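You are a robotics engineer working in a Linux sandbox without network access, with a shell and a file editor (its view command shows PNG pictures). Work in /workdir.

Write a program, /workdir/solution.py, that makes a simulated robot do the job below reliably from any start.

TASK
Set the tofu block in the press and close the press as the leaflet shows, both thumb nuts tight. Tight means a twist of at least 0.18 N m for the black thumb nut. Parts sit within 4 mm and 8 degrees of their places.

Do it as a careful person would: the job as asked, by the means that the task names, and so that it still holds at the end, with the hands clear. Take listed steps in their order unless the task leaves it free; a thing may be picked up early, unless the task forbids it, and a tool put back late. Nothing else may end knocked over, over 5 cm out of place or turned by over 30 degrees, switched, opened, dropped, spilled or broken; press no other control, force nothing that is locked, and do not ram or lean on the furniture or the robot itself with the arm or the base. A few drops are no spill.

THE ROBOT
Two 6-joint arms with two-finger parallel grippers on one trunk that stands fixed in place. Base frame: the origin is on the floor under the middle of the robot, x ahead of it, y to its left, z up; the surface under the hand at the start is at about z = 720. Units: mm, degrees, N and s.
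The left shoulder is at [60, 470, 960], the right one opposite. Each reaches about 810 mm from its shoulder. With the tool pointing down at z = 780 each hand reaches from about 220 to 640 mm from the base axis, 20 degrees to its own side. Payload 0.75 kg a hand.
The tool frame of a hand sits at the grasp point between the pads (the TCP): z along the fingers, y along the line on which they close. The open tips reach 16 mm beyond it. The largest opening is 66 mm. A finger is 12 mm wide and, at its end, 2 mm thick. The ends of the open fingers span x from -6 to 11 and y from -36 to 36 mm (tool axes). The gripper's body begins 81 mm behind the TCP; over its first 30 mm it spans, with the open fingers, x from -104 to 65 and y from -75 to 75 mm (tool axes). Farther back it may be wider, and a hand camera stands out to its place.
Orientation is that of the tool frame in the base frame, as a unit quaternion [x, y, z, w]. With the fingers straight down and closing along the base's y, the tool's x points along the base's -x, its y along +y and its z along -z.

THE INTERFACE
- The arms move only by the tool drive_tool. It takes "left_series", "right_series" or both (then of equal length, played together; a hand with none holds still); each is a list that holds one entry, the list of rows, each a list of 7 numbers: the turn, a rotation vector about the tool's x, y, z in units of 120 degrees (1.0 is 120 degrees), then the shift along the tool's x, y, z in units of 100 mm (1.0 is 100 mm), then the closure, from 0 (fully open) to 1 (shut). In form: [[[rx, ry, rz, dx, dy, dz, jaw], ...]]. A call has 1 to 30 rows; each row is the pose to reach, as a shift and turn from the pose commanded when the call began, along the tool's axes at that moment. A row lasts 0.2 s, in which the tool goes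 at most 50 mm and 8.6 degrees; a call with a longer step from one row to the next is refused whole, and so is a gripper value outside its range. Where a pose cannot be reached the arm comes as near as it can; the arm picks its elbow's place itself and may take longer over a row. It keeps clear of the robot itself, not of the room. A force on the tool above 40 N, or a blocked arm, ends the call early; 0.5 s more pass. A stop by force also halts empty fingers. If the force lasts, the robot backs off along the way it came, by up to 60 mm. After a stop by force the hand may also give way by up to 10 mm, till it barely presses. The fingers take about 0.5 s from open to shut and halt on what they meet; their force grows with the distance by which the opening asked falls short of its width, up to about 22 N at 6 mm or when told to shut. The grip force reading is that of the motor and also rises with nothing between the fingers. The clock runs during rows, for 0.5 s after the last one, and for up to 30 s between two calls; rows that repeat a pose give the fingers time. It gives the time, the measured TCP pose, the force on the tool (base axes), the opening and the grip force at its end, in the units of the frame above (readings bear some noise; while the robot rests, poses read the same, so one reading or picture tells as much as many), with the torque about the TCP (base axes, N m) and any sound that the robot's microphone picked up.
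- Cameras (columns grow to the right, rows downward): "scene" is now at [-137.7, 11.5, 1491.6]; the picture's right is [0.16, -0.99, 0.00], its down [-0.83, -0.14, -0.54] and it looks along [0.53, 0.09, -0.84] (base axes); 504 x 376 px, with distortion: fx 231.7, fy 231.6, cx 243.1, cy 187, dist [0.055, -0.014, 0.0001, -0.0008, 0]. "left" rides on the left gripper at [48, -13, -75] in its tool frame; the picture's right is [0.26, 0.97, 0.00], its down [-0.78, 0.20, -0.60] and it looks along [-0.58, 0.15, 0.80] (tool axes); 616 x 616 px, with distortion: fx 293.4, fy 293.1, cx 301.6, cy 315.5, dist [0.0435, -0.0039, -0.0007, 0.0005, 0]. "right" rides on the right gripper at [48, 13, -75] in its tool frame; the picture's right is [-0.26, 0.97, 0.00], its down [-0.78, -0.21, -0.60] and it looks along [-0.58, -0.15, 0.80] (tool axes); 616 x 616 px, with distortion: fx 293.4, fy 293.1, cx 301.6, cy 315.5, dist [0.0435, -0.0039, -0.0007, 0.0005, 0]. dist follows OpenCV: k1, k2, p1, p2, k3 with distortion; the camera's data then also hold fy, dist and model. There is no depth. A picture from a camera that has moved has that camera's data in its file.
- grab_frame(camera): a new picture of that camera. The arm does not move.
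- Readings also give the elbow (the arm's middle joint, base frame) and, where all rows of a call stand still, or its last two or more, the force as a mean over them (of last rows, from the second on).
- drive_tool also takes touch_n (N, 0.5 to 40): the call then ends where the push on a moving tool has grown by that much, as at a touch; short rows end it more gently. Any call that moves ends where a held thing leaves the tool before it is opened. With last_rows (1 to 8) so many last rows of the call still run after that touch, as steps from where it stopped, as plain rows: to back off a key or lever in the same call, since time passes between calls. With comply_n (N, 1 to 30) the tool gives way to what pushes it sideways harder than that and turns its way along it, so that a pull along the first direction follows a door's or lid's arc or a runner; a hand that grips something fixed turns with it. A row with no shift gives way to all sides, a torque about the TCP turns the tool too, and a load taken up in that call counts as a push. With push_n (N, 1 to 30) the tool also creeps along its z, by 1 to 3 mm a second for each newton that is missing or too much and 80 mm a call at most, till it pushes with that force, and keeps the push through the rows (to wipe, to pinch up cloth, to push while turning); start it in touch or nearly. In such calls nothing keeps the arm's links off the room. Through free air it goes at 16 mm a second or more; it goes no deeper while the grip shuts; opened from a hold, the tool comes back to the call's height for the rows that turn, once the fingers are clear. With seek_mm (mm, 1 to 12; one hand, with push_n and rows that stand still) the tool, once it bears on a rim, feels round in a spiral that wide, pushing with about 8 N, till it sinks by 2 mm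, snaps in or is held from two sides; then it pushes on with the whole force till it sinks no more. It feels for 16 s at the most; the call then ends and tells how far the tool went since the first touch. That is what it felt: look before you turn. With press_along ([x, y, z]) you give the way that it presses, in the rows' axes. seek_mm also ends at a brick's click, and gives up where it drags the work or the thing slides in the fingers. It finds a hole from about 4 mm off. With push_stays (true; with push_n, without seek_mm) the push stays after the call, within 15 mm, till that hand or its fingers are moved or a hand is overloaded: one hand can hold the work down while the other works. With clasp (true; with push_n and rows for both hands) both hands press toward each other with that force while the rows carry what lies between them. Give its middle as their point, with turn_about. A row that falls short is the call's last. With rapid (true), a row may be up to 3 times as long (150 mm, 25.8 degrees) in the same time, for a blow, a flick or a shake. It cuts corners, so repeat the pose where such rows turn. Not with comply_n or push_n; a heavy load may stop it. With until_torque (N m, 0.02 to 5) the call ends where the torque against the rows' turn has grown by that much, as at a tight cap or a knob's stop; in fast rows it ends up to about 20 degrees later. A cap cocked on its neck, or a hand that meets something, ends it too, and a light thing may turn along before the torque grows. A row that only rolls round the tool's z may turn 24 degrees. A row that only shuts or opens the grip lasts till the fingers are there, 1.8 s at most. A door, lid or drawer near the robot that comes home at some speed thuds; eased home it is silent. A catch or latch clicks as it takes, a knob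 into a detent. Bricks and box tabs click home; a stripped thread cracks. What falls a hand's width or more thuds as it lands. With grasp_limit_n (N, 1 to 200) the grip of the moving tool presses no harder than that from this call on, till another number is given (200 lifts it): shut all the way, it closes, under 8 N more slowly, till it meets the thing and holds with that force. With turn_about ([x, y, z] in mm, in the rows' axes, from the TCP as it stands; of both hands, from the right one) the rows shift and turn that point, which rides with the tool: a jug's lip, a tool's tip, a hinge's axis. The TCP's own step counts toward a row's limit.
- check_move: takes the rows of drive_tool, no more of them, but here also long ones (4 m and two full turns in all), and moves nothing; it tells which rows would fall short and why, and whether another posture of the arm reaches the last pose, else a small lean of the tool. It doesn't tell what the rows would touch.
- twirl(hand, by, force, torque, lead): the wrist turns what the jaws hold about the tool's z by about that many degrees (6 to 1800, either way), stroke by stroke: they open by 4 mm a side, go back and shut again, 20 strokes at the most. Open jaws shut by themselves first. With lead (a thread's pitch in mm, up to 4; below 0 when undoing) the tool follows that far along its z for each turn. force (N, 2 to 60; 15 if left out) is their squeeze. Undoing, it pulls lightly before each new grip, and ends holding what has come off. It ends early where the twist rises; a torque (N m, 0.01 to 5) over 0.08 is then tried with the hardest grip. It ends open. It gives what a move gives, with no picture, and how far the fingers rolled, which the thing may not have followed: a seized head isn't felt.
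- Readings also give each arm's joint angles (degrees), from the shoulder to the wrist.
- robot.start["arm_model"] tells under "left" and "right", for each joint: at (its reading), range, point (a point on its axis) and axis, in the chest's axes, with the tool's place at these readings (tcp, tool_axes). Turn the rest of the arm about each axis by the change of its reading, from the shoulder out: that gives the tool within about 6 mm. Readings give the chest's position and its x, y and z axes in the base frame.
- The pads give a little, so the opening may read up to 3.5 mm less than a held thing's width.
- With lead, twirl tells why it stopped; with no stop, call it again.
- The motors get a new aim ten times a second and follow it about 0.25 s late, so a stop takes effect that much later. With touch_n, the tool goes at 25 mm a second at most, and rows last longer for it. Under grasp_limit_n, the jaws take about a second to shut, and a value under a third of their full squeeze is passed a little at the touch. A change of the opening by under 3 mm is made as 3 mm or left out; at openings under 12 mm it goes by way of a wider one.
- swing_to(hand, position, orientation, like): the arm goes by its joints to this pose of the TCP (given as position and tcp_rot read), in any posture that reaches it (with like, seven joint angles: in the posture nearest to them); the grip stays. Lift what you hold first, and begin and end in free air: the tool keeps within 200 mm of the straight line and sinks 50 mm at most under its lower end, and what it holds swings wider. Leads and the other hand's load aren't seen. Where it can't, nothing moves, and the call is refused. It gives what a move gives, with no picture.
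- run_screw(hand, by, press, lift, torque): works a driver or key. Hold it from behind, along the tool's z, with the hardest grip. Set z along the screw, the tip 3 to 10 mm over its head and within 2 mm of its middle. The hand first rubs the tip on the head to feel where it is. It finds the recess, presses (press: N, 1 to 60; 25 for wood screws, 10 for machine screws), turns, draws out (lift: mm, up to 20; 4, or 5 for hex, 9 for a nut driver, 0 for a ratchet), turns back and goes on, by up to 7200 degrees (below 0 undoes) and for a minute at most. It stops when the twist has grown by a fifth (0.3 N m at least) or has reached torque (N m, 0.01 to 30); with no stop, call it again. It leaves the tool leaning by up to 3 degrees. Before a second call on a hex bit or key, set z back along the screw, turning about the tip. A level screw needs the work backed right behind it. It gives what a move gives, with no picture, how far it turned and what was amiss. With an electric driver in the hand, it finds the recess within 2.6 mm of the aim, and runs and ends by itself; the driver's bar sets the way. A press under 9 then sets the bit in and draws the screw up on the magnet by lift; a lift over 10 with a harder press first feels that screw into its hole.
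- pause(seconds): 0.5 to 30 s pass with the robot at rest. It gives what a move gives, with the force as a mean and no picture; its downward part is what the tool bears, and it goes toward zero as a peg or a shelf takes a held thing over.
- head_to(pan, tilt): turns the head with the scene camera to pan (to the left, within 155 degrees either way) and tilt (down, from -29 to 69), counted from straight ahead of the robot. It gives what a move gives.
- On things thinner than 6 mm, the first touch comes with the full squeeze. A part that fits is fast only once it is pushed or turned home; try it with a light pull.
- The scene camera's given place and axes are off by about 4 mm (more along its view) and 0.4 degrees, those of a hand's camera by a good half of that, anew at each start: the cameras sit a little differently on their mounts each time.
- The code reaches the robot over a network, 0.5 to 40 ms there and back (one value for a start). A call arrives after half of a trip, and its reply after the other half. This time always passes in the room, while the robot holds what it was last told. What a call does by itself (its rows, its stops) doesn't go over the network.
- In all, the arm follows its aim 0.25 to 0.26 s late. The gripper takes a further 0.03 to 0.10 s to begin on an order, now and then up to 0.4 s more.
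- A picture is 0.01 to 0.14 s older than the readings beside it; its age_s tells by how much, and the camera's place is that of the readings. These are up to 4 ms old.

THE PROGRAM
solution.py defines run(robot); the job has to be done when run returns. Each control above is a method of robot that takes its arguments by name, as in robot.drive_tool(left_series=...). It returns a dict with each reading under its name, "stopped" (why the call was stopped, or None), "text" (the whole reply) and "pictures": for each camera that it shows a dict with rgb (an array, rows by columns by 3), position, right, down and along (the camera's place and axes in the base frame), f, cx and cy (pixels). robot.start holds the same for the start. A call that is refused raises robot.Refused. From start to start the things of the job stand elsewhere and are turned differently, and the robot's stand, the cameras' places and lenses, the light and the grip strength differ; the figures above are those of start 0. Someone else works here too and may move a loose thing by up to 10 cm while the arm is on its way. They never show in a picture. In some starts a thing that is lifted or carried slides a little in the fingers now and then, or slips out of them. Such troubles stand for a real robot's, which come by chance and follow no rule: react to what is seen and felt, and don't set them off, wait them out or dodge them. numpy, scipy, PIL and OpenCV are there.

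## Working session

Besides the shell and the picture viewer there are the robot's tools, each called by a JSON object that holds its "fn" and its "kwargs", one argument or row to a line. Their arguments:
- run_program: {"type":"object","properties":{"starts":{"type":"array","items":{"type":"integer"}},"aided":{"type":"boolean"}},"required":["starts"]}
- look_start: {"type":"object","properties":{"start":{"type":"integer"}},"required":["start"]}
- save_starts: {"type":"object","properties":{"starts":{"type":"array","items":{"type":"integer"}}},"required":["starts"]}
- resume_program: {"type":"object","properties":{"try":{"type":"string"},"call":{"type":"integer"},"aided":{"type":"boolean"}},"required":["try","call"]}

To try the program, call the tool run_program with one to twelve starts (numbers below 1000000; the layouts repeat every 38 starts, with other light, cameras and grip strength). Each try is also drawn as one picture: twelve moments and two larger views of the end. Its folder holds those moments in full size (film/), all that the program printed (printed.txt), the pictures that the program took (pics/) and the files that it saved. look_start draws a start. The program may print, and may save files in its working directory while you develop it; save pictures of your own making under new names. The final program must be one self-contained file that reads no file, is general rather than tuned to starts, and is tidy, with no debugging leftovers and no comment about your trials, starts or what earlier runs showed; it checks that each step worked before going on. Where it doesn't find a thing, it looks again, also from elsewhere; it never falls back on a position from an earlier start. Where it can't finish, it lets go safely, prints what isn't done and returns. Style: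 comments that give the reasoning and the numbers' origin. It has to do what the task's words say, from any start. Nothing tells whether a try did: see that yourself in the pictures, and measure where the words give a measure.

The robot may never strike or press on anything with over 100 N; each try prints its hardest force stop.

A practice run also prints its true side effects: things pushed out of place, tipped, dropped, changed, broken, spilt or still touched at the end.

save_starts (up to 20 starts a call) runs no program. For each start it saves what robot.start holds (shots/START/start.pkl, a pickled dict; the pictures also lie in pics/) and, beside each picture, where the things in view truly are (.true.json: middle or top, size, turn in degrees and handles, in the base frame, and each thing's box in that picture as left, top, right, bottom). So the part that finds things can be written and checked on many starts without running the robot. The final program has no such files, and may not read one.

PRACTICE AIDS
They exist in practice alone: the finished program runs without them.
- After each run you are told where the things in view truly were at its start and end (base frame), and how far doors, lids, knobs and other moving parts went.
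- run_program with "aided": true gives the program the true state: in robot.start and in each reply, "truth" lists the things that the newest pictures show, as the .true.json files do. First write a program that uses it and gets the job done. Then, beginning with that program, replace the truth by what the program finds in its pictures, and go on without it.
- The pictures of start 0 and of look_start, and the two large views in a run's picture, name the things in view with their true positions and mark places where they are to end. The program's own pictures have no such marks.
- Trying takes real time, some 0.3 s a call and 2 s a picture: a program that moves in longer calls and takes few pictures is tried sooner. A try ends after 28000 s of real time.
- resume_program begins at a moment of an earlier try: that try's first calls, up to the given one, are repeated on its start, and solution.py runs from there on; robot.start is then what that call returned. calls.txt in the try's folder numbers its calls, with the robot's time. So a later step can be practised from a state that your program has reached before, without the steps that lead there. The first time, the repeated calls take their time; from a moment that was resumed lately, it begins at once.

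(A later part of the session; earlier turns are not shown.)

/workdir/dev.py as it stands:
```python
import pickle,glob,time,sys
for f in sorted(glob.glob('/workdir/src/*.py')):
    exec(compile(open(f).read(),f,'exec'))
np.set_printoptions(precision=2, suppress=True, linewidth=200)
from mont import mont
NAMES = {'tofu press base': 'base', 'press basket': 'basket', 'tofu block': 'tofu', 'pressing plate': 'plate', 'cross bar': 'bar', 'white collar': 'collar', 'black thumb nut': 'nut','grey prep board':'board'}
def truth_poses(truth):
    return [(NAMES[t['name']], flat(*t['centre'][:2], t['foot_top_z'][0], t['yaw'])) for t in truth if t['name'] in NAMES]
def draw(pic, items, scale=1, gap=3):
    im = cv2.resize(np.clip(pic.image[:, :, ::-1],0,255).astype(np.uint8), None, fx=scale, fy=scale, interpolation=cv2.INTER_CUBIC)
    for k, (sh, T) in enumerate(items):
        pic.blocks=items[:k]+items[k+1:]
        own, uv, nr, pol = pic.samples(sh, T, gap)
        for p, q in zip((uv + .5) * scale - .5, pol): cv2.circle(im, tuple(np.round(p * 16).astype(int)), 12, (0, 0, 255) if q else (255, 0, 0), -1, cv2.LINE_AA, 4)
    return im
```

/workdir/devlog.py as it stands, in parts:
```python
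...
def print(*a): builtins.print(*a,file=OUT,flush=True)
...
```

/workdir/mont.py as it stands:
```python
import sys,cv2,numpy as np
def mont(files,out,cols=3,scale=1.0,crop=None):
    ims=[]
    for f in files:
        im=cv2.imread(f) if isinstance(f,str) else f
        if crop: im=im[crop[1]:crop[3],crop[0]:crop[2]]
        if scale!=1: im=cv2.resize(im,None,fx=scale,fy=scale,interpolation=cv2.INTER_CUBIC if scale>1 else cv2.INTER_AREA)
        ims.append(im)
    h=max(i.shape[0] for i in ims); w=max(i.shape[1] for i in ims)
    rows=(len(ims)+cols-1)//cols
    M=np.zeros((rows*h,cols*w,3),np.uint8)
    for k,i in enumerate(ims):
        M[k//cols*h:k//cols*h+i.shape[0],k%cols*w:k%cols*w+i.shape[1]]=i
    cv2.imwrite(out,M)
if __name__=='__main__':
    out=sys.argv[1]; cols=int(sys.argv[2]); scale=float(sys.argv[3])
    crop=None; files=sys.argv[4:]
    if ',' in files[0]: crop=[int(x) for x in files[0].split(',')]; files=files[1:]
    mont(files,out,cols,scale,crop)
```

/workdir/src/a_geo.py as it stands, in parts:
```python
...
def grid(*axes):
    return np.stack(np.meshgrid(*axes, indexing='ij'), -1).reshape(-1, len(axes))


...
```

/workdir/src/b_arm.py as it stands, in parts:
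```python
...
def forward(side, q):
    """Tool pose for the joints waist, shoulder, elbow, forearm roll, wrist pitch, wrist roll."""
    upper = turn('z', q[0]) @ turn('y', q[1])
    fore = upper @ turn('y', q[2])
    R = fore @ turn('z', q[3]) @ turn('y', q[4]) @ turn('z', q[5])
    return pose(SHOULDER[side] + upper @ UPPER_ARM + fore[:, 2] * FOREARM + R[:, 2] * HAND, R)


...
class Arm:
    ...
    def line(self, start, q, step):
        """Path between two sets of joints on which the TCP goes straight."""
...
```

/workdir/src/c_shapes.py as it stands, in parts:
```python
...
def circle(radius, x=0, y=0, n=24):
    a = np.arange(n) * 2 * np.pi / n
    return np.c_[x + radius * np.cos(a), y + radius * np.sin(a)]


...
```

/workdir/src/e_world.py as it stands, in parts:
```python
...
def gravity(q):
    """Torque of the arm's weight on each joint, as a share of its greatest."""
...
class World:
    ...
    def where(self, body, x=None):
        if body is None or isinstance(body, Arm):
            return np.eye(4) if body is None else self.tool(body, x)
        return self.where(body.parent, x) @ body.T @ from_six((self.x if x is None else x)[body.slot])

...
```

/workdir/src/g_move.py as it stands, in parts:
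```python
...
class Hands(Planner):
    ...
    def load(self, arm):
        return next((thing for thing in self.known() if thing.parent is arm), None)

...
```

```bash
cd /workdir && head -34 runs/026_start11/out.txt | cut -c1-150; python3 show.py 026_start11 3 0.8 "[6,7,10,11,14,15]" 1
```

```text
-- call 0 t 0
  pic0 [7] l z1010 base0.61! boar0.66! plat0.95 tofu0.47! bask0.14! nut0.95 nut0.94 coll0.52!
  pic1 [9] l z994 base0.71 boar0.72! bar0.75 plat0.88 tofu0.73 bask0.38! nut0.81 nut0.84 coll0.38!
  pic2 [11] l z959 base0.68 boar0.56! plat0.94 tofu0.22! bask0.15! nut0.79 nut0.77 coll0.95
  pic3 [13] l z969 base0.94 boar0.60! plat0.81 bask0.13! coll0.40!
  pic4 [15] l z981 boar0.76 plat0.94 tofu0.15! bask0.21! nut0.88
  pic5 [19] r z1001 base0.57! boar0.48! bar0.80 plat0.94 tofu0.25! bask0.20! nut0.92 nut0.91 coll0.78
  pic6 [21] r z1004 base0.85 boar0.47! bar0.93 plat0.99 tofu0.97 bask0.91 nut0.93 nut0.80 coll0.93
  pic7 [23] r z959 base0.90 boar0.58! bar0.98 plat0.96 nut0.86 nut0.79 coll0.87
  pic8 [25] r z966 base0.95 boar0.97 bar0.93 nut0.72 coll0.97
  pic9 [27] r z984 base0.98 boar0.89 bar1.00 nut0.88 coll0.82
-- call 27 t 48.6
== search collar
  pic10 [30] l z908 base0.98 boar0.80 tofu0.96 bask0.94
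  pic11 [32] l z911 base1.00 boar0.90 plat0.98 tofu0.98 bask0.99
  pic12 [35] l z909 base0.90 boar0.60! bar0.90 plat0.97 tofu0.96 bask0.94 nut0.93
  pic13 [39] r z916 boar0.80 bar0.97 coll0.41!
  pic14 [41] r z914 boar0.98 bar0.97
  pic15 [43] r z912 base0.99 boar0.98 bar0.98
  pic16 [45] r z911 base0.77 boar0.58! bar0.99 coll0.88
  pic17 [47] r z914 base0.69 boar0.42! bar1.00 tofu0.95 bask0.91 nut0.86 nut0.86 coll0.95
  pic18 [49] r z909 base0.91 boar0.98 bar0.98 nut0.71
  pic19 [52] l z909 base0.89 boar1.00 bar0.93 tofu0.99 bask0.98 nut0.83
  pic20 [54] l z903 base0.79 boar0.97 bar1.00 plat0.98 tofu0.98 bask0.98 nut0.82 nut0.85
  pic21 [56] l z912 base0.65 boar0.87 plat0.98 tofu1.00 bask0.99
  pic22 [58] l z916 base0.98 boar0.71 tofu0.99 bask0.98
  pic23 [60] l z908 boar0.95 tofu0.84 bask0.97
  pic24 [62] l z919 boar0.89 plat0.97 tofu0.72 bask0.95
== SETBACK the collar is nowhere to be seen
-- call 64 t 105.8
== search collar
  pic25 [66] l z917 base0.98 boar0.76 tofu0.99 bask0.98
  pic26 [68] l z910 base0.99 boar0.87 plat1.00 tofu0.98 bask0.99
  pic27 [71] l z914 base0.90 boar0.61! bar0.81 plat0.98 tofu1.00 bask0.93 nut0.94
```

View /workdir/v/a.png

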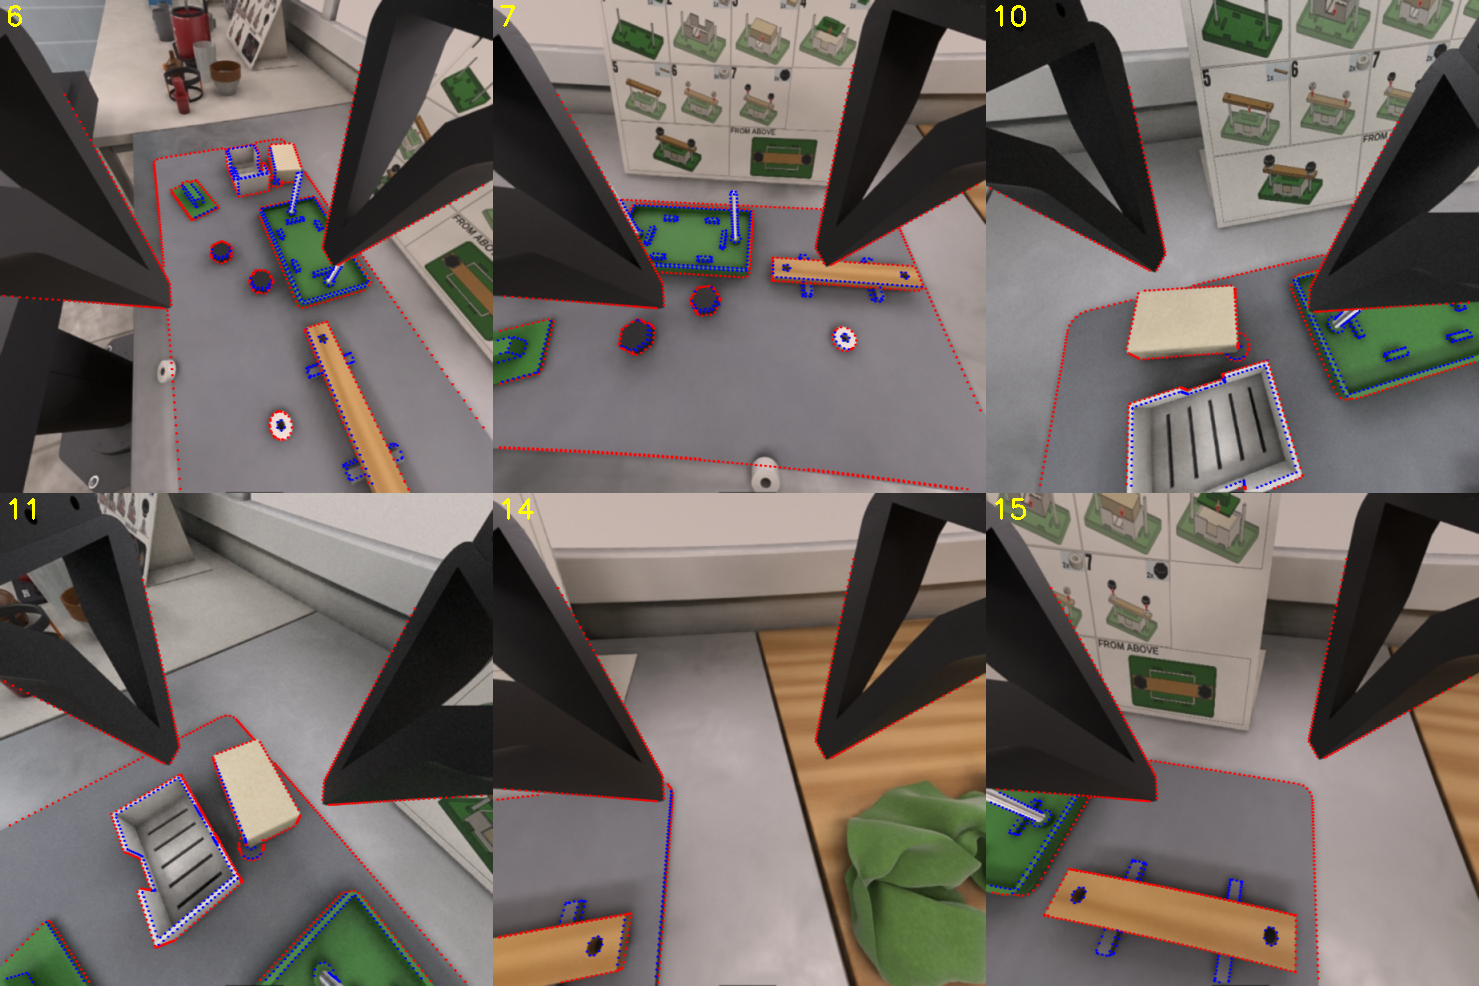

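```bash
cd /workdir && python3 show.py 026_start11 3 0.8 "[0,1,2,3,4,5]" 1
```

```text
(no output)
```

View /workdir/v/a.png

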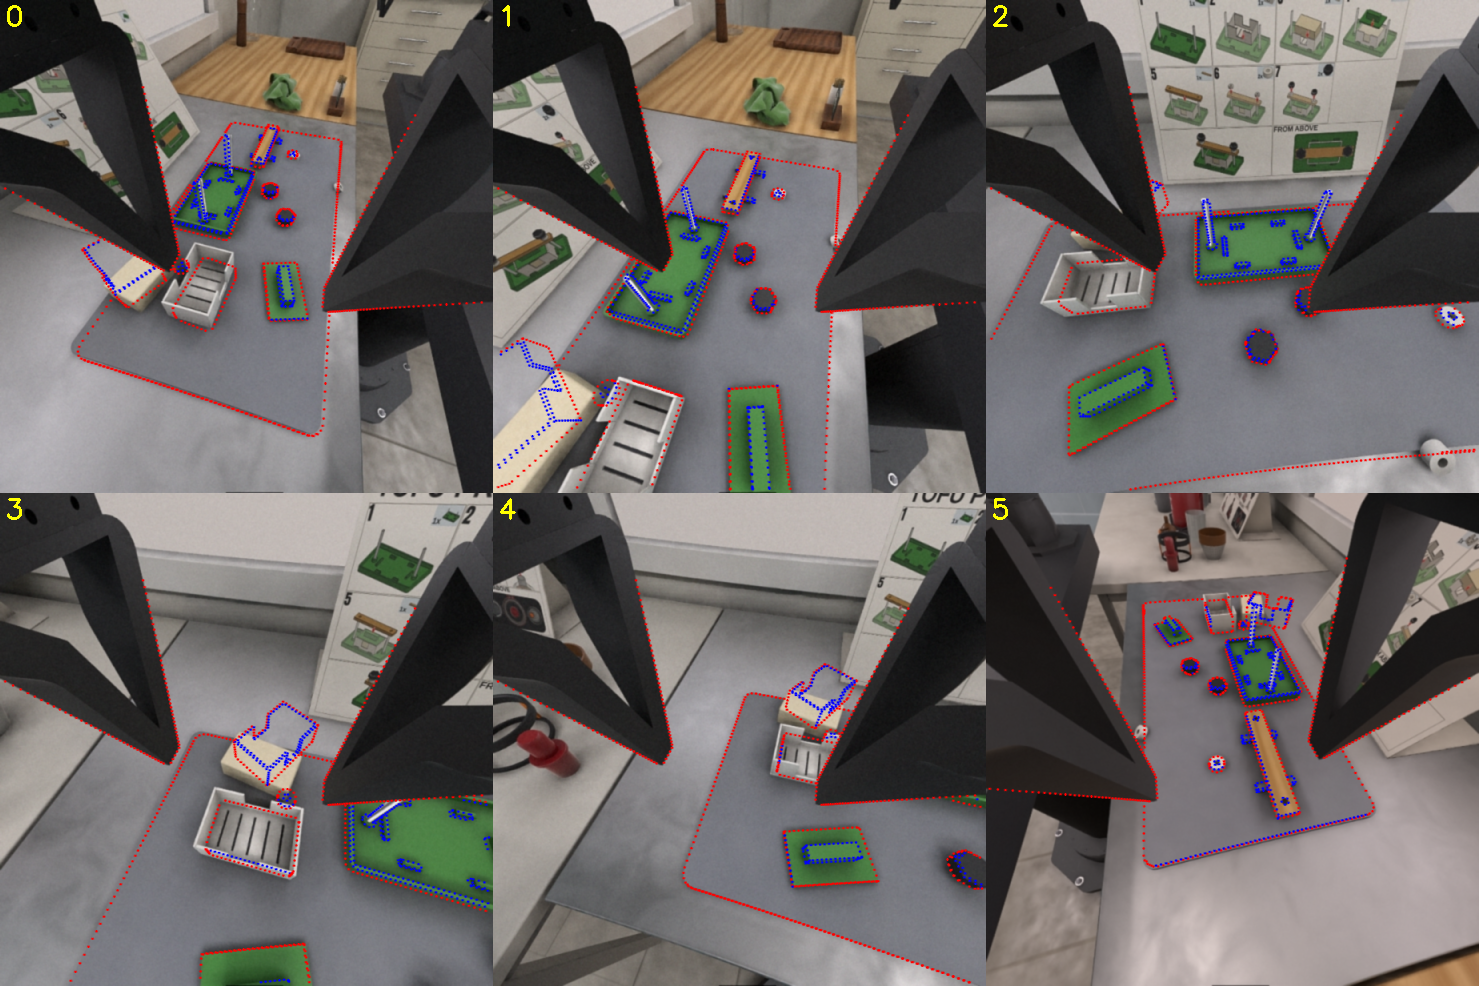

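```bash
cd /workdir && sed -n '/-- call 27 /,/-- call 49 /p;/-- call 106 /,/-- call 182 /p;/-- call 295 /,/-- call 348 /p' runs/026_start13/out.txt | sed 's/  */ /g' | cut -c1-200
```

```text
-- call 27 t 41.0
== install basket left 2 [-34. 32. 43. 180. -0. 0.]
 pic10 [30] l z860 base0.92 boar0.73 bask0.98 nut0.95
 pic11 [33] l z797 base0.98 boar1.00
== SETBACK the basket is not as it was
-- call 37 t 55.5
== install basket left 2 [-34. 32. 43. 180. -0. 0.]
 pic12 [39] l z857 base0.93 boar0.77 nut0.91
== SETBACK the basket is not as it was
-- call 42 t 61.3
== search basket
 pic13 [44] l z915 base0.97 boar0.98
 pic14 [49] l z916 boar0.62! tofu1.00 bask0.99
-- call 49 t 71.5
-- call 106 t 144.0
== seated tofu [ -1.9 -0.9 -2.5 0.9 -0.1 -179.8]
-- call 106 t 144.0
== install plate left 2 [ -2. 0. 26. 180. -0. 0.]
 pic32 [108] l z844 base0.99 bar0.98 plat0.98 tofu1.00 bask0.89 nut0.91 coll0.93 coll0.83
 pic33 [111] l z779 boar0.02! bar1.00 plat0.99 bask0.99 nut0.82 coll1.00 coll0.94
 settle [-0.09 -0.74 0.05] z -1.2
 sink [-1.31 0.27 -1.18] [-0.8, 0.6, 1.8]
 settle [-1.31 0.27 -0.29] z -1.2
 gripped 15.1 21.8
 pic34 [116] l z785 boar0.11! plat0.98 bask0.99 nut0.95 coll0.81 | held [ -2.2 0.1 24.6 179.6 -0.1 0.1] rel [ 48.9 156.9 30.9 -9.1 0. ] true [ 49. 156. 32. -9.]
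 pic35 [118] l z832 base0.98 boar0.81 plat0.80 nut0.93 | held [ -1.6 0.1 24.5 179.8 -0.1 -2.1] rel [ 1.9 0.4 78.7 -0.1 1.3] true [ 2. 1. 79. 0.]
 pic36 [120] l z814 base0.99 boar0.82 plat0.82 bask0.98 nut0.92 | held [ -2.2 -0. 24.5 180. -0.2 -0.2] rel [-0.4 0.6 60.2 0. 0. ] true [ 0. 1. 60. 0.]
 settle [-0.58 -0.45 0.02] z -0.8
 sink [ 1.17 -0.07 2.35] [1.1, -0.6, 1.2]
 pic37 [122] l z802 base0.99 boar0.84 plat0.77 bask0.97 nut0.85 | held [ -1.6 -0.1 23.8 -179.8 0.3 2.2] rel [-0.1 -0.9 48.5 0.2 0. ] true [ 0. -1. 48. 0.]
 pic38 [126] l z859 base0.78 boar0.80 bar0.85 plat0.82 bask1.00 nut0.95 nut0.88 coll0.79
-- call 126 t 168.8
== install plate left 4 [ -2. 0. 26. 180. -0. 0.]
 pic39 [128] l z891 base0.90 boar0.75 bar0.71 plat0.36! bask0.47! nut0.45! nut0.19! coll0.20!
 pic40 [131] l z832 base0.93 boar0.77 bar0.74 plat0.81 bask0.52! nut0.89
 settle [-0.6 -1.27 -0.15] z 0.1
 settle [-1.88 1.79 0.48] z -0.5
 settle [-0.5 0.95 0.19] z -1.3
 sink [-1.07 0.86 -1.06] [-2.7, 0.9, -0.2]
 settle [-1.07 0.86 0.18] z -1.1
 gripped 15.1 22.6
 pic41 [138] l z833 base0.94 boar0.79 plat0.86 nut0.88 | held [ -0.2 -0.3 27.4 -177.9 -0.2 -0.6] rel [-2.4 -2.2 76.1 0.2 1.7] true [ 1. -2. 76. 0.]
 pic42 [140] l z838 base0.93 boar0.73 plat0.50! nut0.88 | held [ -0.2 -0.3 27.4 -177.9 -0.2 -0.6] rel [ 1.6 0.7 81.4 -0.4 0. ] true [ 5. 1. 79. 0.]
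 pic43 [141] l z838 base0.92 boar0.74 plat0.47! nut0.86 | held [ -0.2 -0.3 27.4 -178. -0.2 -0.6] rel [ 1.6 0.8 81.4 -0.4 0. ] true [ 5. 1. 79. 0.]
== SETBACK the plate is not where it was
 sink [-1.1 -0.72 1.74] [1.2, -0.8, 1.4]
 pic44 [147] l z867 base0.94 boar0.72 bar0.67 plat0.86 bask0.15! nut0.93 nut0.37! coll0.74
-- call 150 t 195.4
== install plate left 2 [ -2. 0. 26. 180. -0. 0.]
 pic45 [152] l z894 base0.91 boar0.83 bar0.90 plat0.80 bask0.99! nut0.78 nut0.79 coll0.77
 pic46 [155] l z832 base0.93 boar0.84 bar0.76 plat0.75 bask0.98! nut0.82
 settle [0.25 0.66 0.28] z -0.5
 sink [-0.83 0.27 -0.04] [0.2, 0.3, 1.4]
 settle [-0.83 0.27 0.2 ] z -0.0
 gripped 15.1 22.3
 pic47 [160] l z836 base0.93 boar0.82 plat0.79 bask0.94 nut0.91 | held [ -0.4 -0.3 27.8 -178.6 -0.4 0.8] rel [-2.1 1.1 79. 0.3 3.1] true [ 1. 2. 78. 0.]
 pic48 [162] l z843 base0.93 boar0.77 plat0.77 nut0.93 | held [ -0.3 -0.3 28.2 -178.7 -0.3 1. ] rel [-0.3 -1. 85.1 -0.1 0. ] true [ 4. -1. 81. 0.]
 pic49 [164] l z819 base0.91 boar0.78 plat0.73 nut0.90 | held [ -0.7 -0.2 28.5 -178.7 -0.3 -0.2] rel [ 0.6 1.3 61.6 0. 0. ] true [ 4. 1. 58. 0.]
 settle [-1.31 0.64 0.02] z 0.6
 settle [0.02 0.62 0.05] z -2.1
 pic50 [166] l z817 base0.94 boar0.80 plat0.76 nut0.84 | held [ -0.8 -0.3 28. -178.7 -0.3 -0.5] rel [ 0.4 -0. 59.5 0. 0. ] true [ 4. 0. 56. 0.]
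 settle [0.01 0.44 0.03] z -1.6
 sink [ 0.22 -1.62 5.57] [-1.3, 0.1, 7.2]
 pic51 [168] l z808 base0.93 boar0.81 plat0.85 bask0.96 nut0.84 | held [ -1.3 -0.5 28.4 -178.6 -0.3 3.1] rel [ 0.3 -0.1 50.6 -0.1 0. ] true [ 3. 0. 47. 0.]
 pic52 [170] l z817 base0.94 boar0.81 plat0.70 bask0.98 nut0.88 | held [ -0.9 -0.6 27.9 -178.5 -0.2 5.3] rel [ 0.3 -1.3 59.3 0.1 0.5] true [ 3. -2. 55. 0.]
 settle [1.26 0.29 0.12] z -1.8
 settle [ 1.47 -1.77 0.17] z 2.2
 settle [ 0.98 -0.33 0.09] z 2.6
 settle [ 1.15 -0.59 0.09] z 3.7
 pic53 [175] l z822 base0.92 boar0.79 plat0.74 nut0.90 | held [ -1.1 -0.7 28.2 -178.4 -0.2 3.9] rel [ 1.5 1.1 64.8 0. 0. ] true [ 4. 1. 60. 0.]
 settle [-1.12 1.49 0.04] z 3.7
 settle [-0.09 0.17 0.06] z 4.3
 sink [ 1.36 -1.51 2.34] [-1.1, 0.2, 5.0]
 pic54 [178] l z805 base0.93 boar0.78 plat0.83 bask0.98 nut0.89 | held [ -1.3 -0.7 28.1 -178.4 -0.3 3.3] rel [-2.8 -1.1 47.6 -0.3 0. ] true [ 1. -2. 44. 0.]
 pic55 [182] l z868 base0.93 boar0.81 bar0.80 plat0.88 bask0.98 nut0.89 nut0.90 coll0.78
-- call 182 t 226.1
-- call 295 t 383.7
== install nut left 0 [ 0. 0. 22. 0. 180. 0.]
 pic90 [299] l z837 base0.99 boar0.52! bask0.92 nut0.84
 pic91 [302] l z773 base0.98 boar0.55! nut0.87
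 settle [-0.05 0.27 -0.27] z -3.5
 sink [ 3.42 -7.74 7.44] [-0.7, 4.1, 0.9]
== SETBACK the fingers do not get round the nut
-- call 308 t 404.3
== install nut left 0 [ 0. 0. 22. 0. 180. 0.]
 pic92 [310] l z830 base0.99 boar0.45! bask0.99 nut0.85
 pic93 [313] l z778 base0.99 boar0.54! nut0.88
 settle [-0.21 0.1 0.05] z 1.9
 sink [ 0.99 -3.46 2.49] [-2.1, 3.8, 1.1]
 settle [ 0.99 -3.46 0.01] z 2.5
 settle [-0.38 0.56 0.11] z 2.4
 gripped 30.6 21.9
 pic94 [319] l z782 base0.99 boar0.37! nut0.80 | held [ -0.8 -0. 24.2 0.3 -179.8 -0.1] rel [-144.9 129.5 28.8 8. 0. ] true [-145. 129. 29. -52.]
 pic95 [321] l z892 base0.96 boar1.00 bar0.98 plat0.59! bask0.92 nut0.81 coll0.99 | held [ -0.9 -0. 24.4 0.5 -179.9 -0.2] rel [ 77.5 2.7 138.2 59.9 0. ] true [ 77. 3. 139. 0.]
 pic96 [323] l z872 base0.98 boar1.00 bar0.95 plat0.91 bask0.90 nut0.73 coll0.99 | held [ -0.9 -0. 24.3 0.4 -179.8 -0.1] rel [ 73.3 -3. 118.3 60.3 0.9] true [ 73. -3. 119. 0.]
 settle [ 2.99 -2.75 0.3 ] z 3.3
 settle [-1.84 1.2 0.2 ] z 2.3
 settle [-0.34 0.84 -0.11] z 1.7
 settle [ 1.47 -0.7 0.25] z 1.1
 pic97 [328] l z870 base0.99 boar1.00 bar0.95 plat0.94 bask0.91 nut0.79 coll0.99 | held [ -0.8 -0. 24.3 0.3 -179.8 -0.1] rel [ 76.6 2.1 115.9 60.3 0. ] true [ 77. 2. 116. 0.]
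 settle [-2.04 0.63 0.32] z 0.9
 settle [-1.4 0.76 -0.04] z 0.6
 settle [ 0.6 0.78 -0.02] z 0.5
 settle [-0.14 -0.17 0.08] z 0.6
 sink [ 2.07 -1.98 3.79] [0.4, -0.4, 12.8]
 pic98 [333] l z860 base0.98 boar1.00 bar0.95 plat0.96 bask0.92 nut0.78 coll0.92 | held [ -0.8 -0. 24.2 0.3 -179.8 -0.1] rel [ 74. -2.1 105.9 59.9 0.4] true [ 74. -2. 106. 0.]
 pic99 [335] l z869 base0.98 boar1.00 bar0.96 plat0.96 bask0.92 nut0.74 coll0.93 | held [ -0.8 -0. 24.3 0.3 -179.8 -0. ] rel [ 74.6 -1.6 115.1 59.9 0. ] true [ 75. -2. 116. 0.]
 settle [ 1.56 -1.45 -0.1 ] z 0.0
 settle [ 0.93 -0.62 -0.12] z 2.9
 settle [ 0.66 -0.39 -0.12] z 3.2
 pic100 [338] l z872 base0.99 boar1.00 bar0.96 plat0.97 bask0.92 nut0.75 coll0.95 | held [ -0.8 -0. 24.3 0.2 -179.8 -0. ] rel [ 75.8 -0.9 118.2 59.9 0. ] true [ 76. -1. 119. 0.]
 settle [ 0.87 -0.27 -0.1 ] z 3.1
 settle [ 1.05 -0.27 -0.1 ] z 3.6
 settle [-1.08 0.3 0.15] z 3.9
 settle [-0.55 -0.2 -0.12] z 4.3
 sink [ 3.04 -1.35 3.88] [0.2, -1.2, 7.4]
 pic101 [343] l z860 base0.99 boar1.00 bar0.96 plat0.97 bask0.92 nut0.78 coll0.95 | held [ -0.8 -0. 24.2 0.2 -179.8 -0. ] rel [ 74.8 -2.9 105.8 59.7 0. ] true [ 75. -3. 107. 0.]
 [345] sound ['heard: thud']
 pic102 [347] l z855 base0.99 boar0.92 bar0.83 plat0.93 bask0.91 nut0.12! coll0.99
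 nut [542.2 194.2 720. -0. 0. 14.5] [438.6 116.3 89.7]
-- call 348 t 446.9
```

```bash
cd /workdir && python3 show.py 026_start13 4 0.62 "[10,11,12,14,37,38,39,40,42,51,54,55]" 1
```

```text
(no output)
```

View /workdir/v/a.png

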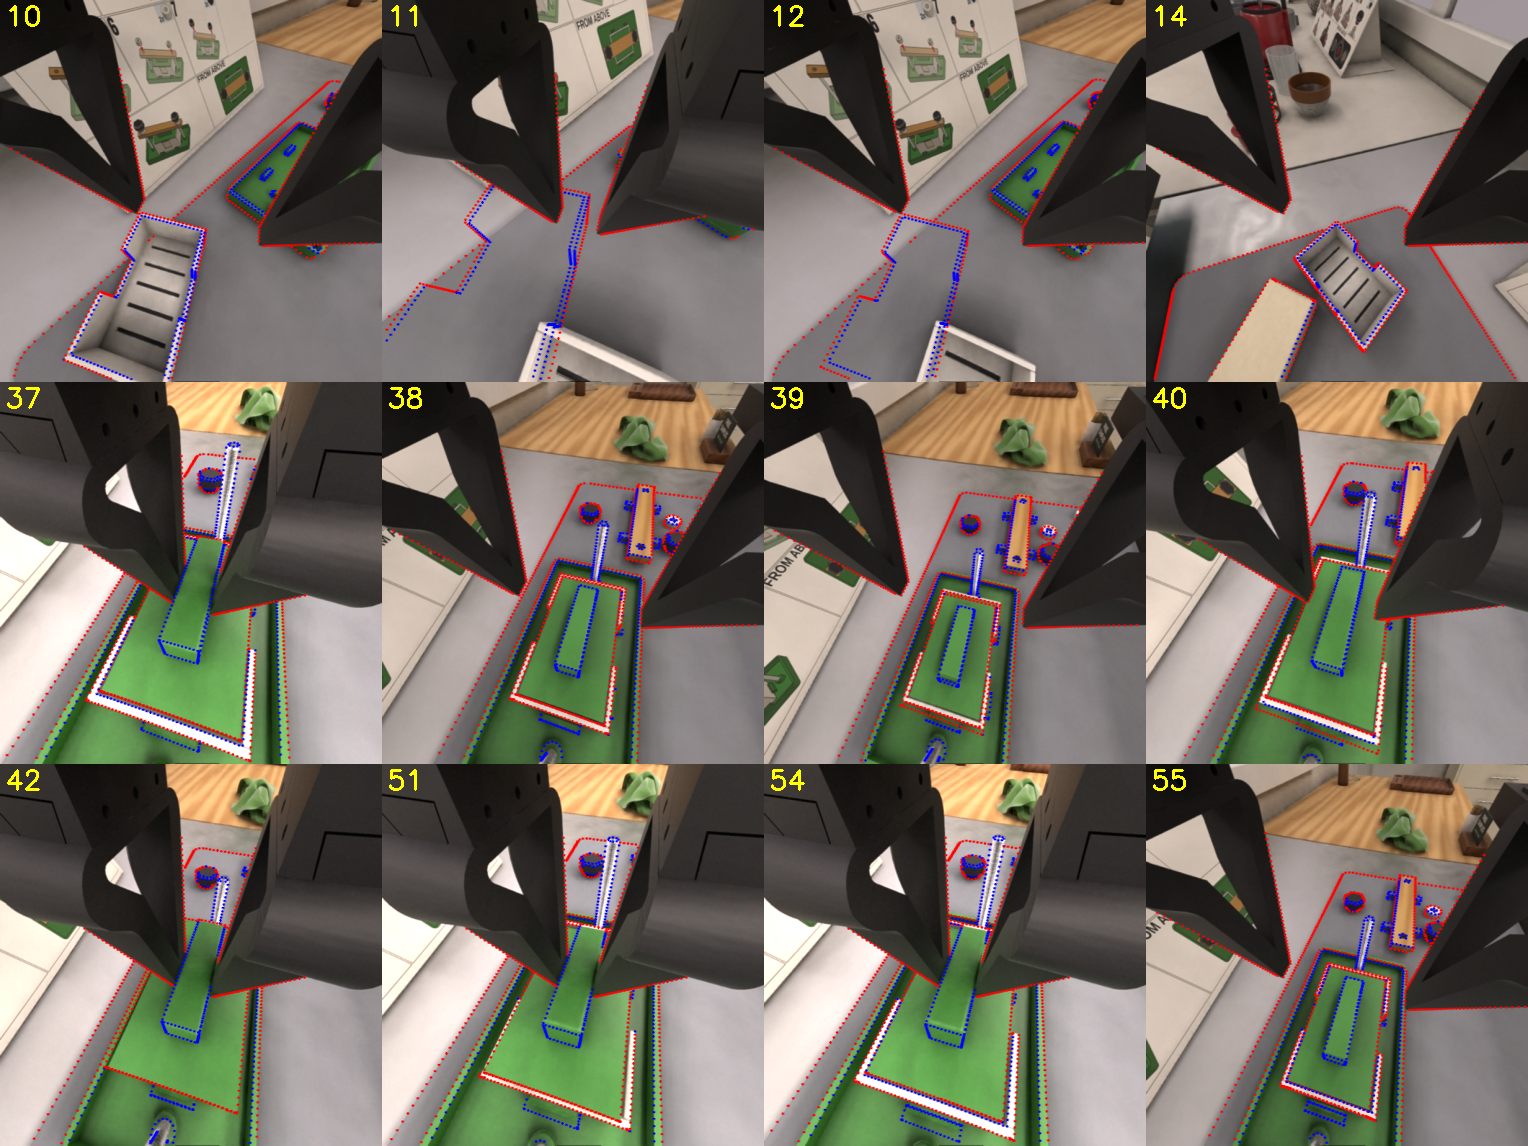

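```bash
cd /workdir && cat > t15.py <<'EOF'
from dev import *
import matplotlib; matplotlib.use('Agg'); import matplotlib.pyplot as plt
fig,ax=plt.subplots(4,5,figsize=(20,13))
for r,run in enumerate(['026_start13','026_start3','026_start26','026_start11']):
    TR=pickle.load(open(f'runs/{run}/tr.pkl','rb'))
    for j in range(5):
        for side,mk in (('left','o'),('right','x')):
            X=[]
            for t in TR:
                if t['side']!=side: continue
                P=np.r_[[t['q0']],t['path']]
                d=np.diff(P[:,j]); w=t['way'][j]; run_=0
                for v in d[::-1]:
                    if v*w<-0.03: break
                    run_+=v*w
                if run_>0.5 and np.linalg.norm(t['F'])<5: X.append((gravity(t['q'])[j] if j else t['q'][0],t['q'][j]-t['aim'][j],w,run_))
            X=np.array(X)
            ax[r,j].scatter(X[:,0],X[:,1],c=np.where(X[:,2]>0,'r','b'),marker=mk,s=14,alpha=.6)
        ax[r,j].set_title(f'{run} j{j}'); ax[r,j].grid()
plt.tight_layout(); plt.savefig('v/a.png',dpi=75)
EOF
python3 t15.py 2>&1 | tail -3
```

```text
    import matplotlib; matplotlib.use('Agg'); import matplotlib.pyplot as plt
    ^^^^^^^^^^^^^^^^^
ModuleNotFoundError: No module named 'matplotlib'
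```

```bash
cd /workdir && cat plot.py; cat > sc.py <<'EOF'
import cv2, numpy as np
def scatter(sets,title='',W=390,H=270):
    im=np.full((H,W,3),255,np.uint8); A=np.concatenate([np.array(s[0]).reshape(-1,2) for s in sets]); lo=np.percentile(A,0.3,0); hi=np.percentile(A,99.7,0); pad=(hi-lo)*.06+1e-6; lo-=pad; hi+=pad
    f=lambda p:(int(40+(p[0]-lo[0])/(hi[0]-lo[0])*(W-45)),int(H-20-(p[1]-lo[1])/(hi[1]-lo[1])*(H-40)))
    for k in (0,1):
        st=10**np.floor(np.log10((hi[k]-lo[k])/3)); st*=[1,2,5][int((hi[k]-lo[k])/st>8)+int((hi[k]-lo[k])/st>16)]
        for v in np.arange(np.ceil(lo[k]/st)*st,hi[k],st):
            a,b=lo.copy(),hi.copy(); a[k]=b[k]=v; cv2.line(im,f(a),f(b),(220,220,220)); p=f(a); cv2.putText(im,'%g'%round(v,4),(p[0]-10,H-5) if k==0 else (0,p[1]+4),0,.38,(0,0,0))
    for P,c in sets:
        for p in np.array(P).reshape(-1,2): cv2.circle(im,f(p),2,c,-1,cv2.LINE_AA)
    cv2.putText(im,title,(45,14),0,.45,(0,0,0)); return im
def sheet(rows,f='v/a.png'): cv2.imwrite(f,np.vstack([np.hstack(r) for r in rows]))
EOF
cat > t15.py <<'EOF'
from dev import *
from sc import *
rows=[]
for r,run in enumerate(['026_start13','026_start3','026_start26','026_start11']):
    TR=pickle.load(open(f'runs/{run}/tr.pkl','rb')); row=[]
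    for j in (0,1,2,4):
        sets=[]
        for side,cs in (('left',((0,0,255),(255,0,0))),('right',((0,160,255),(200,200,0)))):
            X=[]
            for t in TR:
                if t['side']!=side: continue
                P=np.r_[[t['q0']],t['path']]
                d=np.diff(P[:,j]); w=t['way'][j]; run_=0
                for v in d[::-1]:
                    if v*w<-0.03: break
                    run_+=v*w
                if run_>0.5 and np.linalg.norm(t['F'])<5: X.append((gravity(t['q'])[j] if j else t['q'][0],t['q'][j]-t['aim'][j],w,run_))
            X=np.array(X)
            sets+=[(X[X[:,2]>0,:2],cs[0]),(X[X[:,2]<0,:2],cs[1])]
        row.append(scatter(sets,f'{run} j{j}'))
    rows.append(row)
sheet(rows)
EOF
python3 t15.py 2>&1 | tail -3
```

```text
import cv2,numpy as np
COL=[(0,0,255),(0,160,0),(255,0,0),(0,140,255),(200,0,200),(160,160,0)]
def plot(series,title='',w=520,h=330):
    im=np.full((h,w,3),255,np.uint8)
    X=np.concatenate([s[0] for s in series]);Y=np.concatenate([s[1] for s in series])
    x0,x1,y0,y1=X.min(),X.max()+1e-9,Y.min(),Y.max()+1e-9
    f=lambda x,y:(int(45+(x-x0)/(x1-x0)*(w-55)),int(h-20-(y-y0)/(y1-y0)*(h-45)))
    for y in np.linspace(y0,y1,5): cv2.putText(im,'%.2f'%y,(0,f(x0,y)[1]+4),0,.4,(0,0,0)); cv2.line(im,f(x0,y),f(x1,y),(225,225,225))
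    for x in np.linspace(x0,x1,5): cv2.putText(im,'%.1f'%x,(f(x,y0)[0]-20,h-4),0,.4,(0,0,0))
    for k,s in enumerate(series):
        P=[f(x,y) for x,y in zip(s[0],s[1])]
        if len(s)<3: cv2.polylines(im,[np.array(P)],False,COL[k%6],1,cv2.LINE_AA)
        for p in P: cv2.circle(im,p,2,COL[k%6],-1)
    cv2.putText(im,title,(50,15),0,.5,(0,0,0)); return im
```

View /workdir/v/a.png

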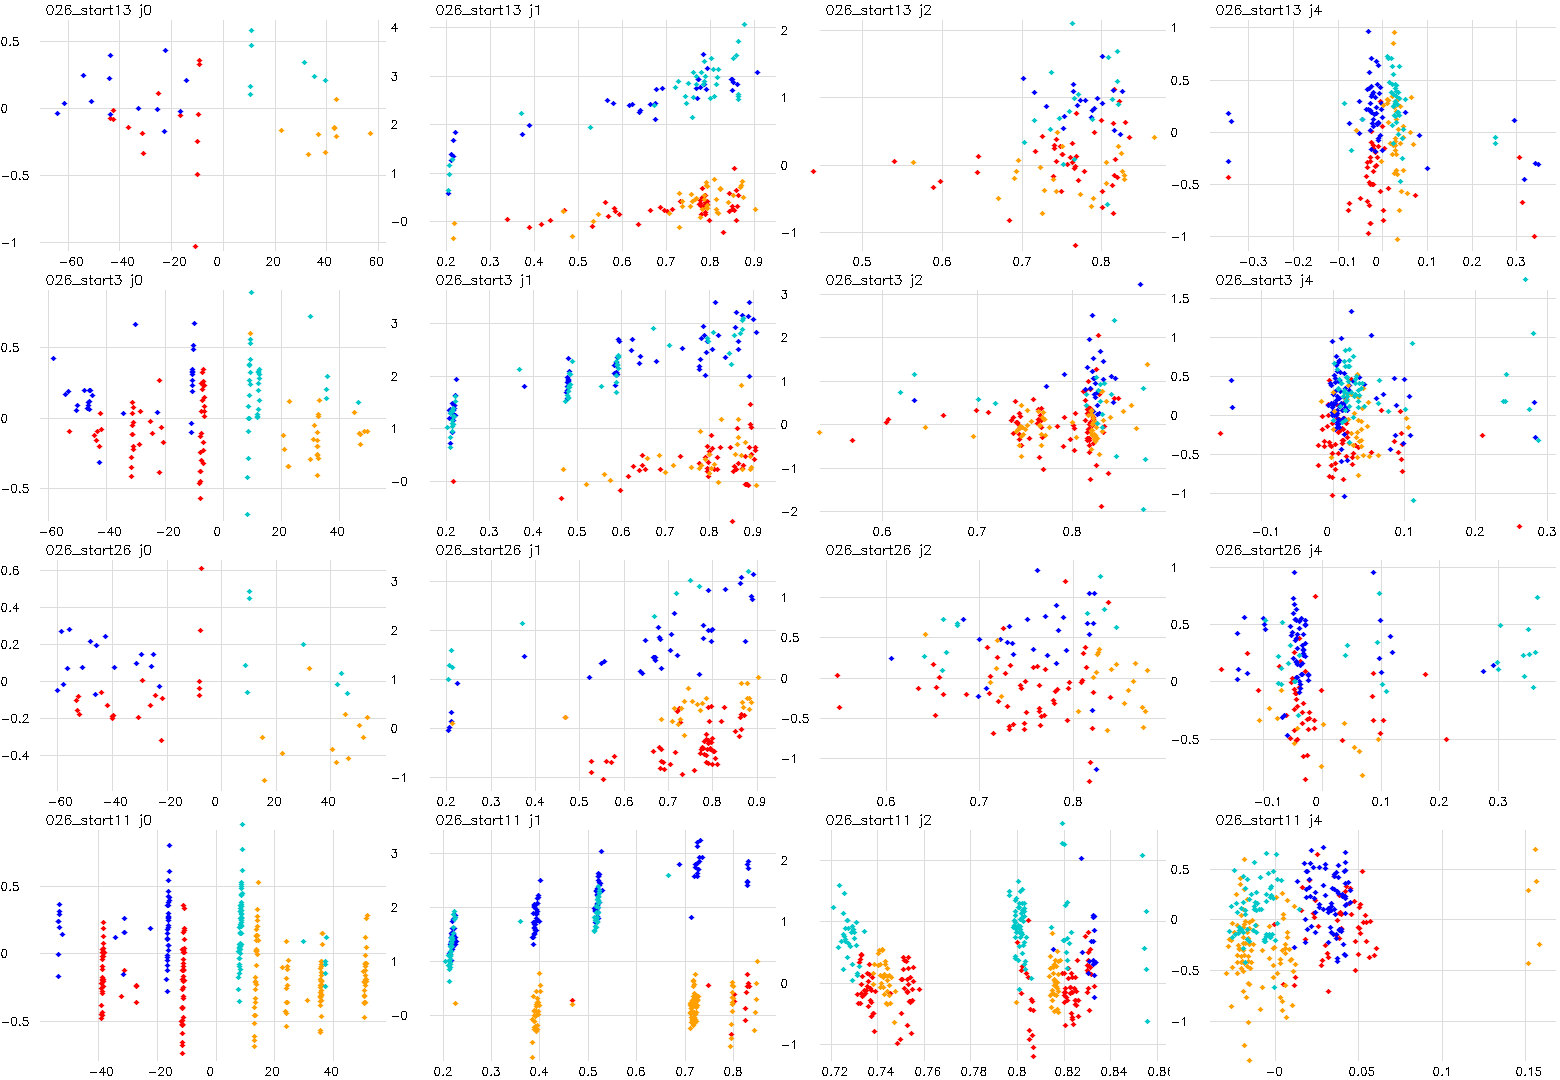

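```bash
cd /workdir && cat > t16.py <<'EOF'
from dev import *
TR=pickle.load(open(f'runs/{sys.argv[1]}/tr.pkl','rb'))
for t in TR:
    if int(sys.argv[2])<=t['n']<=int(sys.argv[3]):
        g=t['path'][-1]; e=forward(t['side'],t['q'])[:3,3]-forward(t['side'],g)[:3,3]
        print(t['n'],t['side'][0],len(t['path']),'want',(g-t['q0'])[:5].round(2),'got',(t['q']-t['q0'])[:5].round(2),'lag',(t['q']-t['aim'])[:5].round(2),'err',e.round(1),'F',t['F'][2])
EOF
python3 t16.py 026_start13 296 346 | sed 's/  */ /g'
```

```text
297 r 13 want [-51.44 -62.01 45.92 0.38 15.72] got [-51.09 -63.49 45.72 0.28 15.43] lag [ 0.47 1.28 -0.2 -0.22 -0.12] err [0.6 1.3 7.6] F 0.8
298 l 15 want [-54.24 71.23 -67.51 0.14 -2.51] got [-54.48 71.65 -68.06 0.22 -1.97] lag [-0.04 0.58 -0.63 -0. 0.57] err [-1.9 -0.8 -1.3] F 1.7
301 l 5 want [ 0.09 4.61 2.96 -0.08 -7.92] got [ 0.11 5.31 2.19 -0.07 -7.31] lag [-0.05 1.11 -1.19 0.22 0.96] err [ 0.2 0.3 -3. ] F 0.5
304 l 4 want [-0.01 2.28 -0.11 -0. -2.17] got [-0.01 2. -1.08 -0.09 -2.62] lag [-0.05 0.55 0.42 0.13 0.28] err [ 3.2 -7.3 7.3] F 0.9
306 l 5 want [ 0.01 -5.69 -0.86 0. 6.56] got [ 0.01 -5.05 -1.27 -0.11 6.9 ] lag [-0.04 2.87 0.99 0.02 -0.24] err [-0.7 0.5 -4.2] F -1.8
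309 l 1 want [ 0. -2.73 0.65 0.25 2.82] got [ 0.01 -2.35 1.59 0.24 2.81] lag [-0.05 3. 0.11 -0.09 -0.39] err [-2.3 4.8 -8.4] F -0.2
312 l 5 want [-0. 5.04 0.99 -0.23 -7.58] got [-0.01 4.53 1.53 -0.2 -7.97] lag [-0.07 0.32 0.13 0.23 0.33] err [0. 0. 2.3] F 0.9
315 l 5 want [ 0.01 2.78 0.01 -0. -2.79] got [-0.02 2.91 -0.77 -0.09 -2.64] lag [-0.1 0.65 0.38 0.14 0.64] err [ 0.9 -3.3 2.5] F 1.1
316 l 1 want [0. 0. 0. 0.19 0.94] got [ 0. -0. 0.02 0.15 1.09] lag [-0.09 0.65 0.4 -0.12 -0.24] err [-0.3 0.5 -0.1] F 1.1
318 l 4 want [ 0. -2.98 -0.2 -0. 3.18] got [-0.01 -3.12 0.2 0.1 2.61] lag [-0.06 2.71 1.56 0.14 -0.87] err [ 0.3 -0.2 -0.6] F -2.0
320 l 14 want [ 27.26 -26.36 26.55 -0.18 -0.27] got [ 27.21 -27.01 27.41 -0.21 -0.5 ] lag [-0.14 2.11 0.77 0.15 -0.87] err [-2.8 1.4 1.2] F -1.4
322 l 3 want [ 0.05 2.27 0.94 0. -3.28] got [ 0.05 2.04 0.63 -0.11 -3.68] lag [-0.1 0.3 0.02 0.04 0.08] err [ 2.7 -2.4 3.3] F 1.9
324 l 1 want [0. 0. 0. 0.12 1.03] got [-0.03 0.06 0.11 0.15 1.39] lag [-0.12 0.36 0.13 -0.08 -0.42] err [-1.6 1.1 -1. ] F 0.1
325 l 1 want [ 0. 0. 0. 0.04 -0.56] got [ 0.01 0.07 -0.01 0.15 -0.39] lag [-0.11 0.43 0.12 0.02 0.42] err [-0.3 0.8 -0.5] F 0.3
326 l 1 want [ 0. 0. 0. -0.13 -0.2 ] got [ 0.02 0.03 0.08 -0.09 -0.74] lag [-0.09 0.46 0.2 0.25 -0.2 ] err [ 1.3 -0.6 -0.6] F 0.8
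327 l 1 want [ 0. 0. 0. -0.09 0.41] got [ 0. 0. 0.02 -0.29 0.86] lag [-0.09 0.46 0.22 0.02 -0.12] err [-1.8 0.5 -0.1] F 0.2
329 l 1 want [ 0. 0. 0. 0.2 -0.52] got [-0. 0.04 -0. 0.15 -0.13] lag [-0.1 0.5 0.22 -0.07 0.41] err [-1.2 0.7 -0.2] F -0.2
330 l 1 want [ 0. 0. 0. 0.06 -0.4 ] got [ 0.09 0.04 -0.06 0.13 -0.34] lag [-0.01 0.54 0.16 0.01 0.32] err [ 0.6 0.7 -0. ] F 0.3
331 l 1 want [ 0. 0. 0. -0.28 0.01] got [ 0.03 -0.01 0.01 -0.4 -0. ] lag [ 0.02 0.53 0.17 -0.01 0.32] err [-0.1 -0.1 0. ] F 1.2
332 l 4 want [ 0.03 1.14 0.89 -0. -2.03] got [-0.01 0.84 0.62 -0.01 -2.15] lag [ 0.01 0.09 -0.13 -0.03 0.18] err [ 1.8 -1.8 3.7] F 12.8
334 l 2 want [-0.05 -0.79 -0.56 0.21 2.03] got [ 0.01 -0.41 -1.17 0.03 2.24] lag [ 0.12 2.76 0.54 -0.19 -0.09] err [ 1.7 -1.3 -0.3] F -2.7
336 l 1 want [0. 0. 0. 0.07 0.54] got [ 0. -0.34 -0.01 0.08 0.44] lag [ 0.12 2.41 0.53 -0. -0.27] err [ 0.8 -0.5 2.8] F -1.6
337 l 1 want [ 0. 0. 0. -0.02 0.29] got [ 0.01 -0.01 -0.05 -0.01 0.17] lag [ 0.13 2.41 0.49 -0.01 -0.35] err [ 0.6 -0.3 0.3] F -2.3
339 l 1 want [ 0. 0. 0. -0.08 0.22] got [ 0.01 -0.06 -0.01 0.01 0. ] lag [ 0.14 2.35 0.48 0.12 -0.52] err [ 0.9 -0.2 0.5] F -0.8
340 l 1 want [ 0. 0. 0. -0.11 0.26] got [-0.01 -0.03 -0. -0.2 0.54] lag [ 0.13 2.32 0.48 0. -0.15] err [-1. 0.3 0.3] F -1.1
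341 l 1 want [ 0. 0. 0. 0.11 -0.27] got [-0.01 -0.02 -0.05 0. -0.1 ] lag [ 0.12 2.3 0.43 -0.12 0.46] err [-0.5 -0.2 0.4] F -0.4
342 l 5 want [ 0.06 1.48 1.07 -0. -2.55] got [ 0.07 1.4 0.39 0.18 -2.26] lag [-0.09 0.31 -0.54 0.06 0.69] err [ 2.8 -1.3 3.9] F 7.4
```

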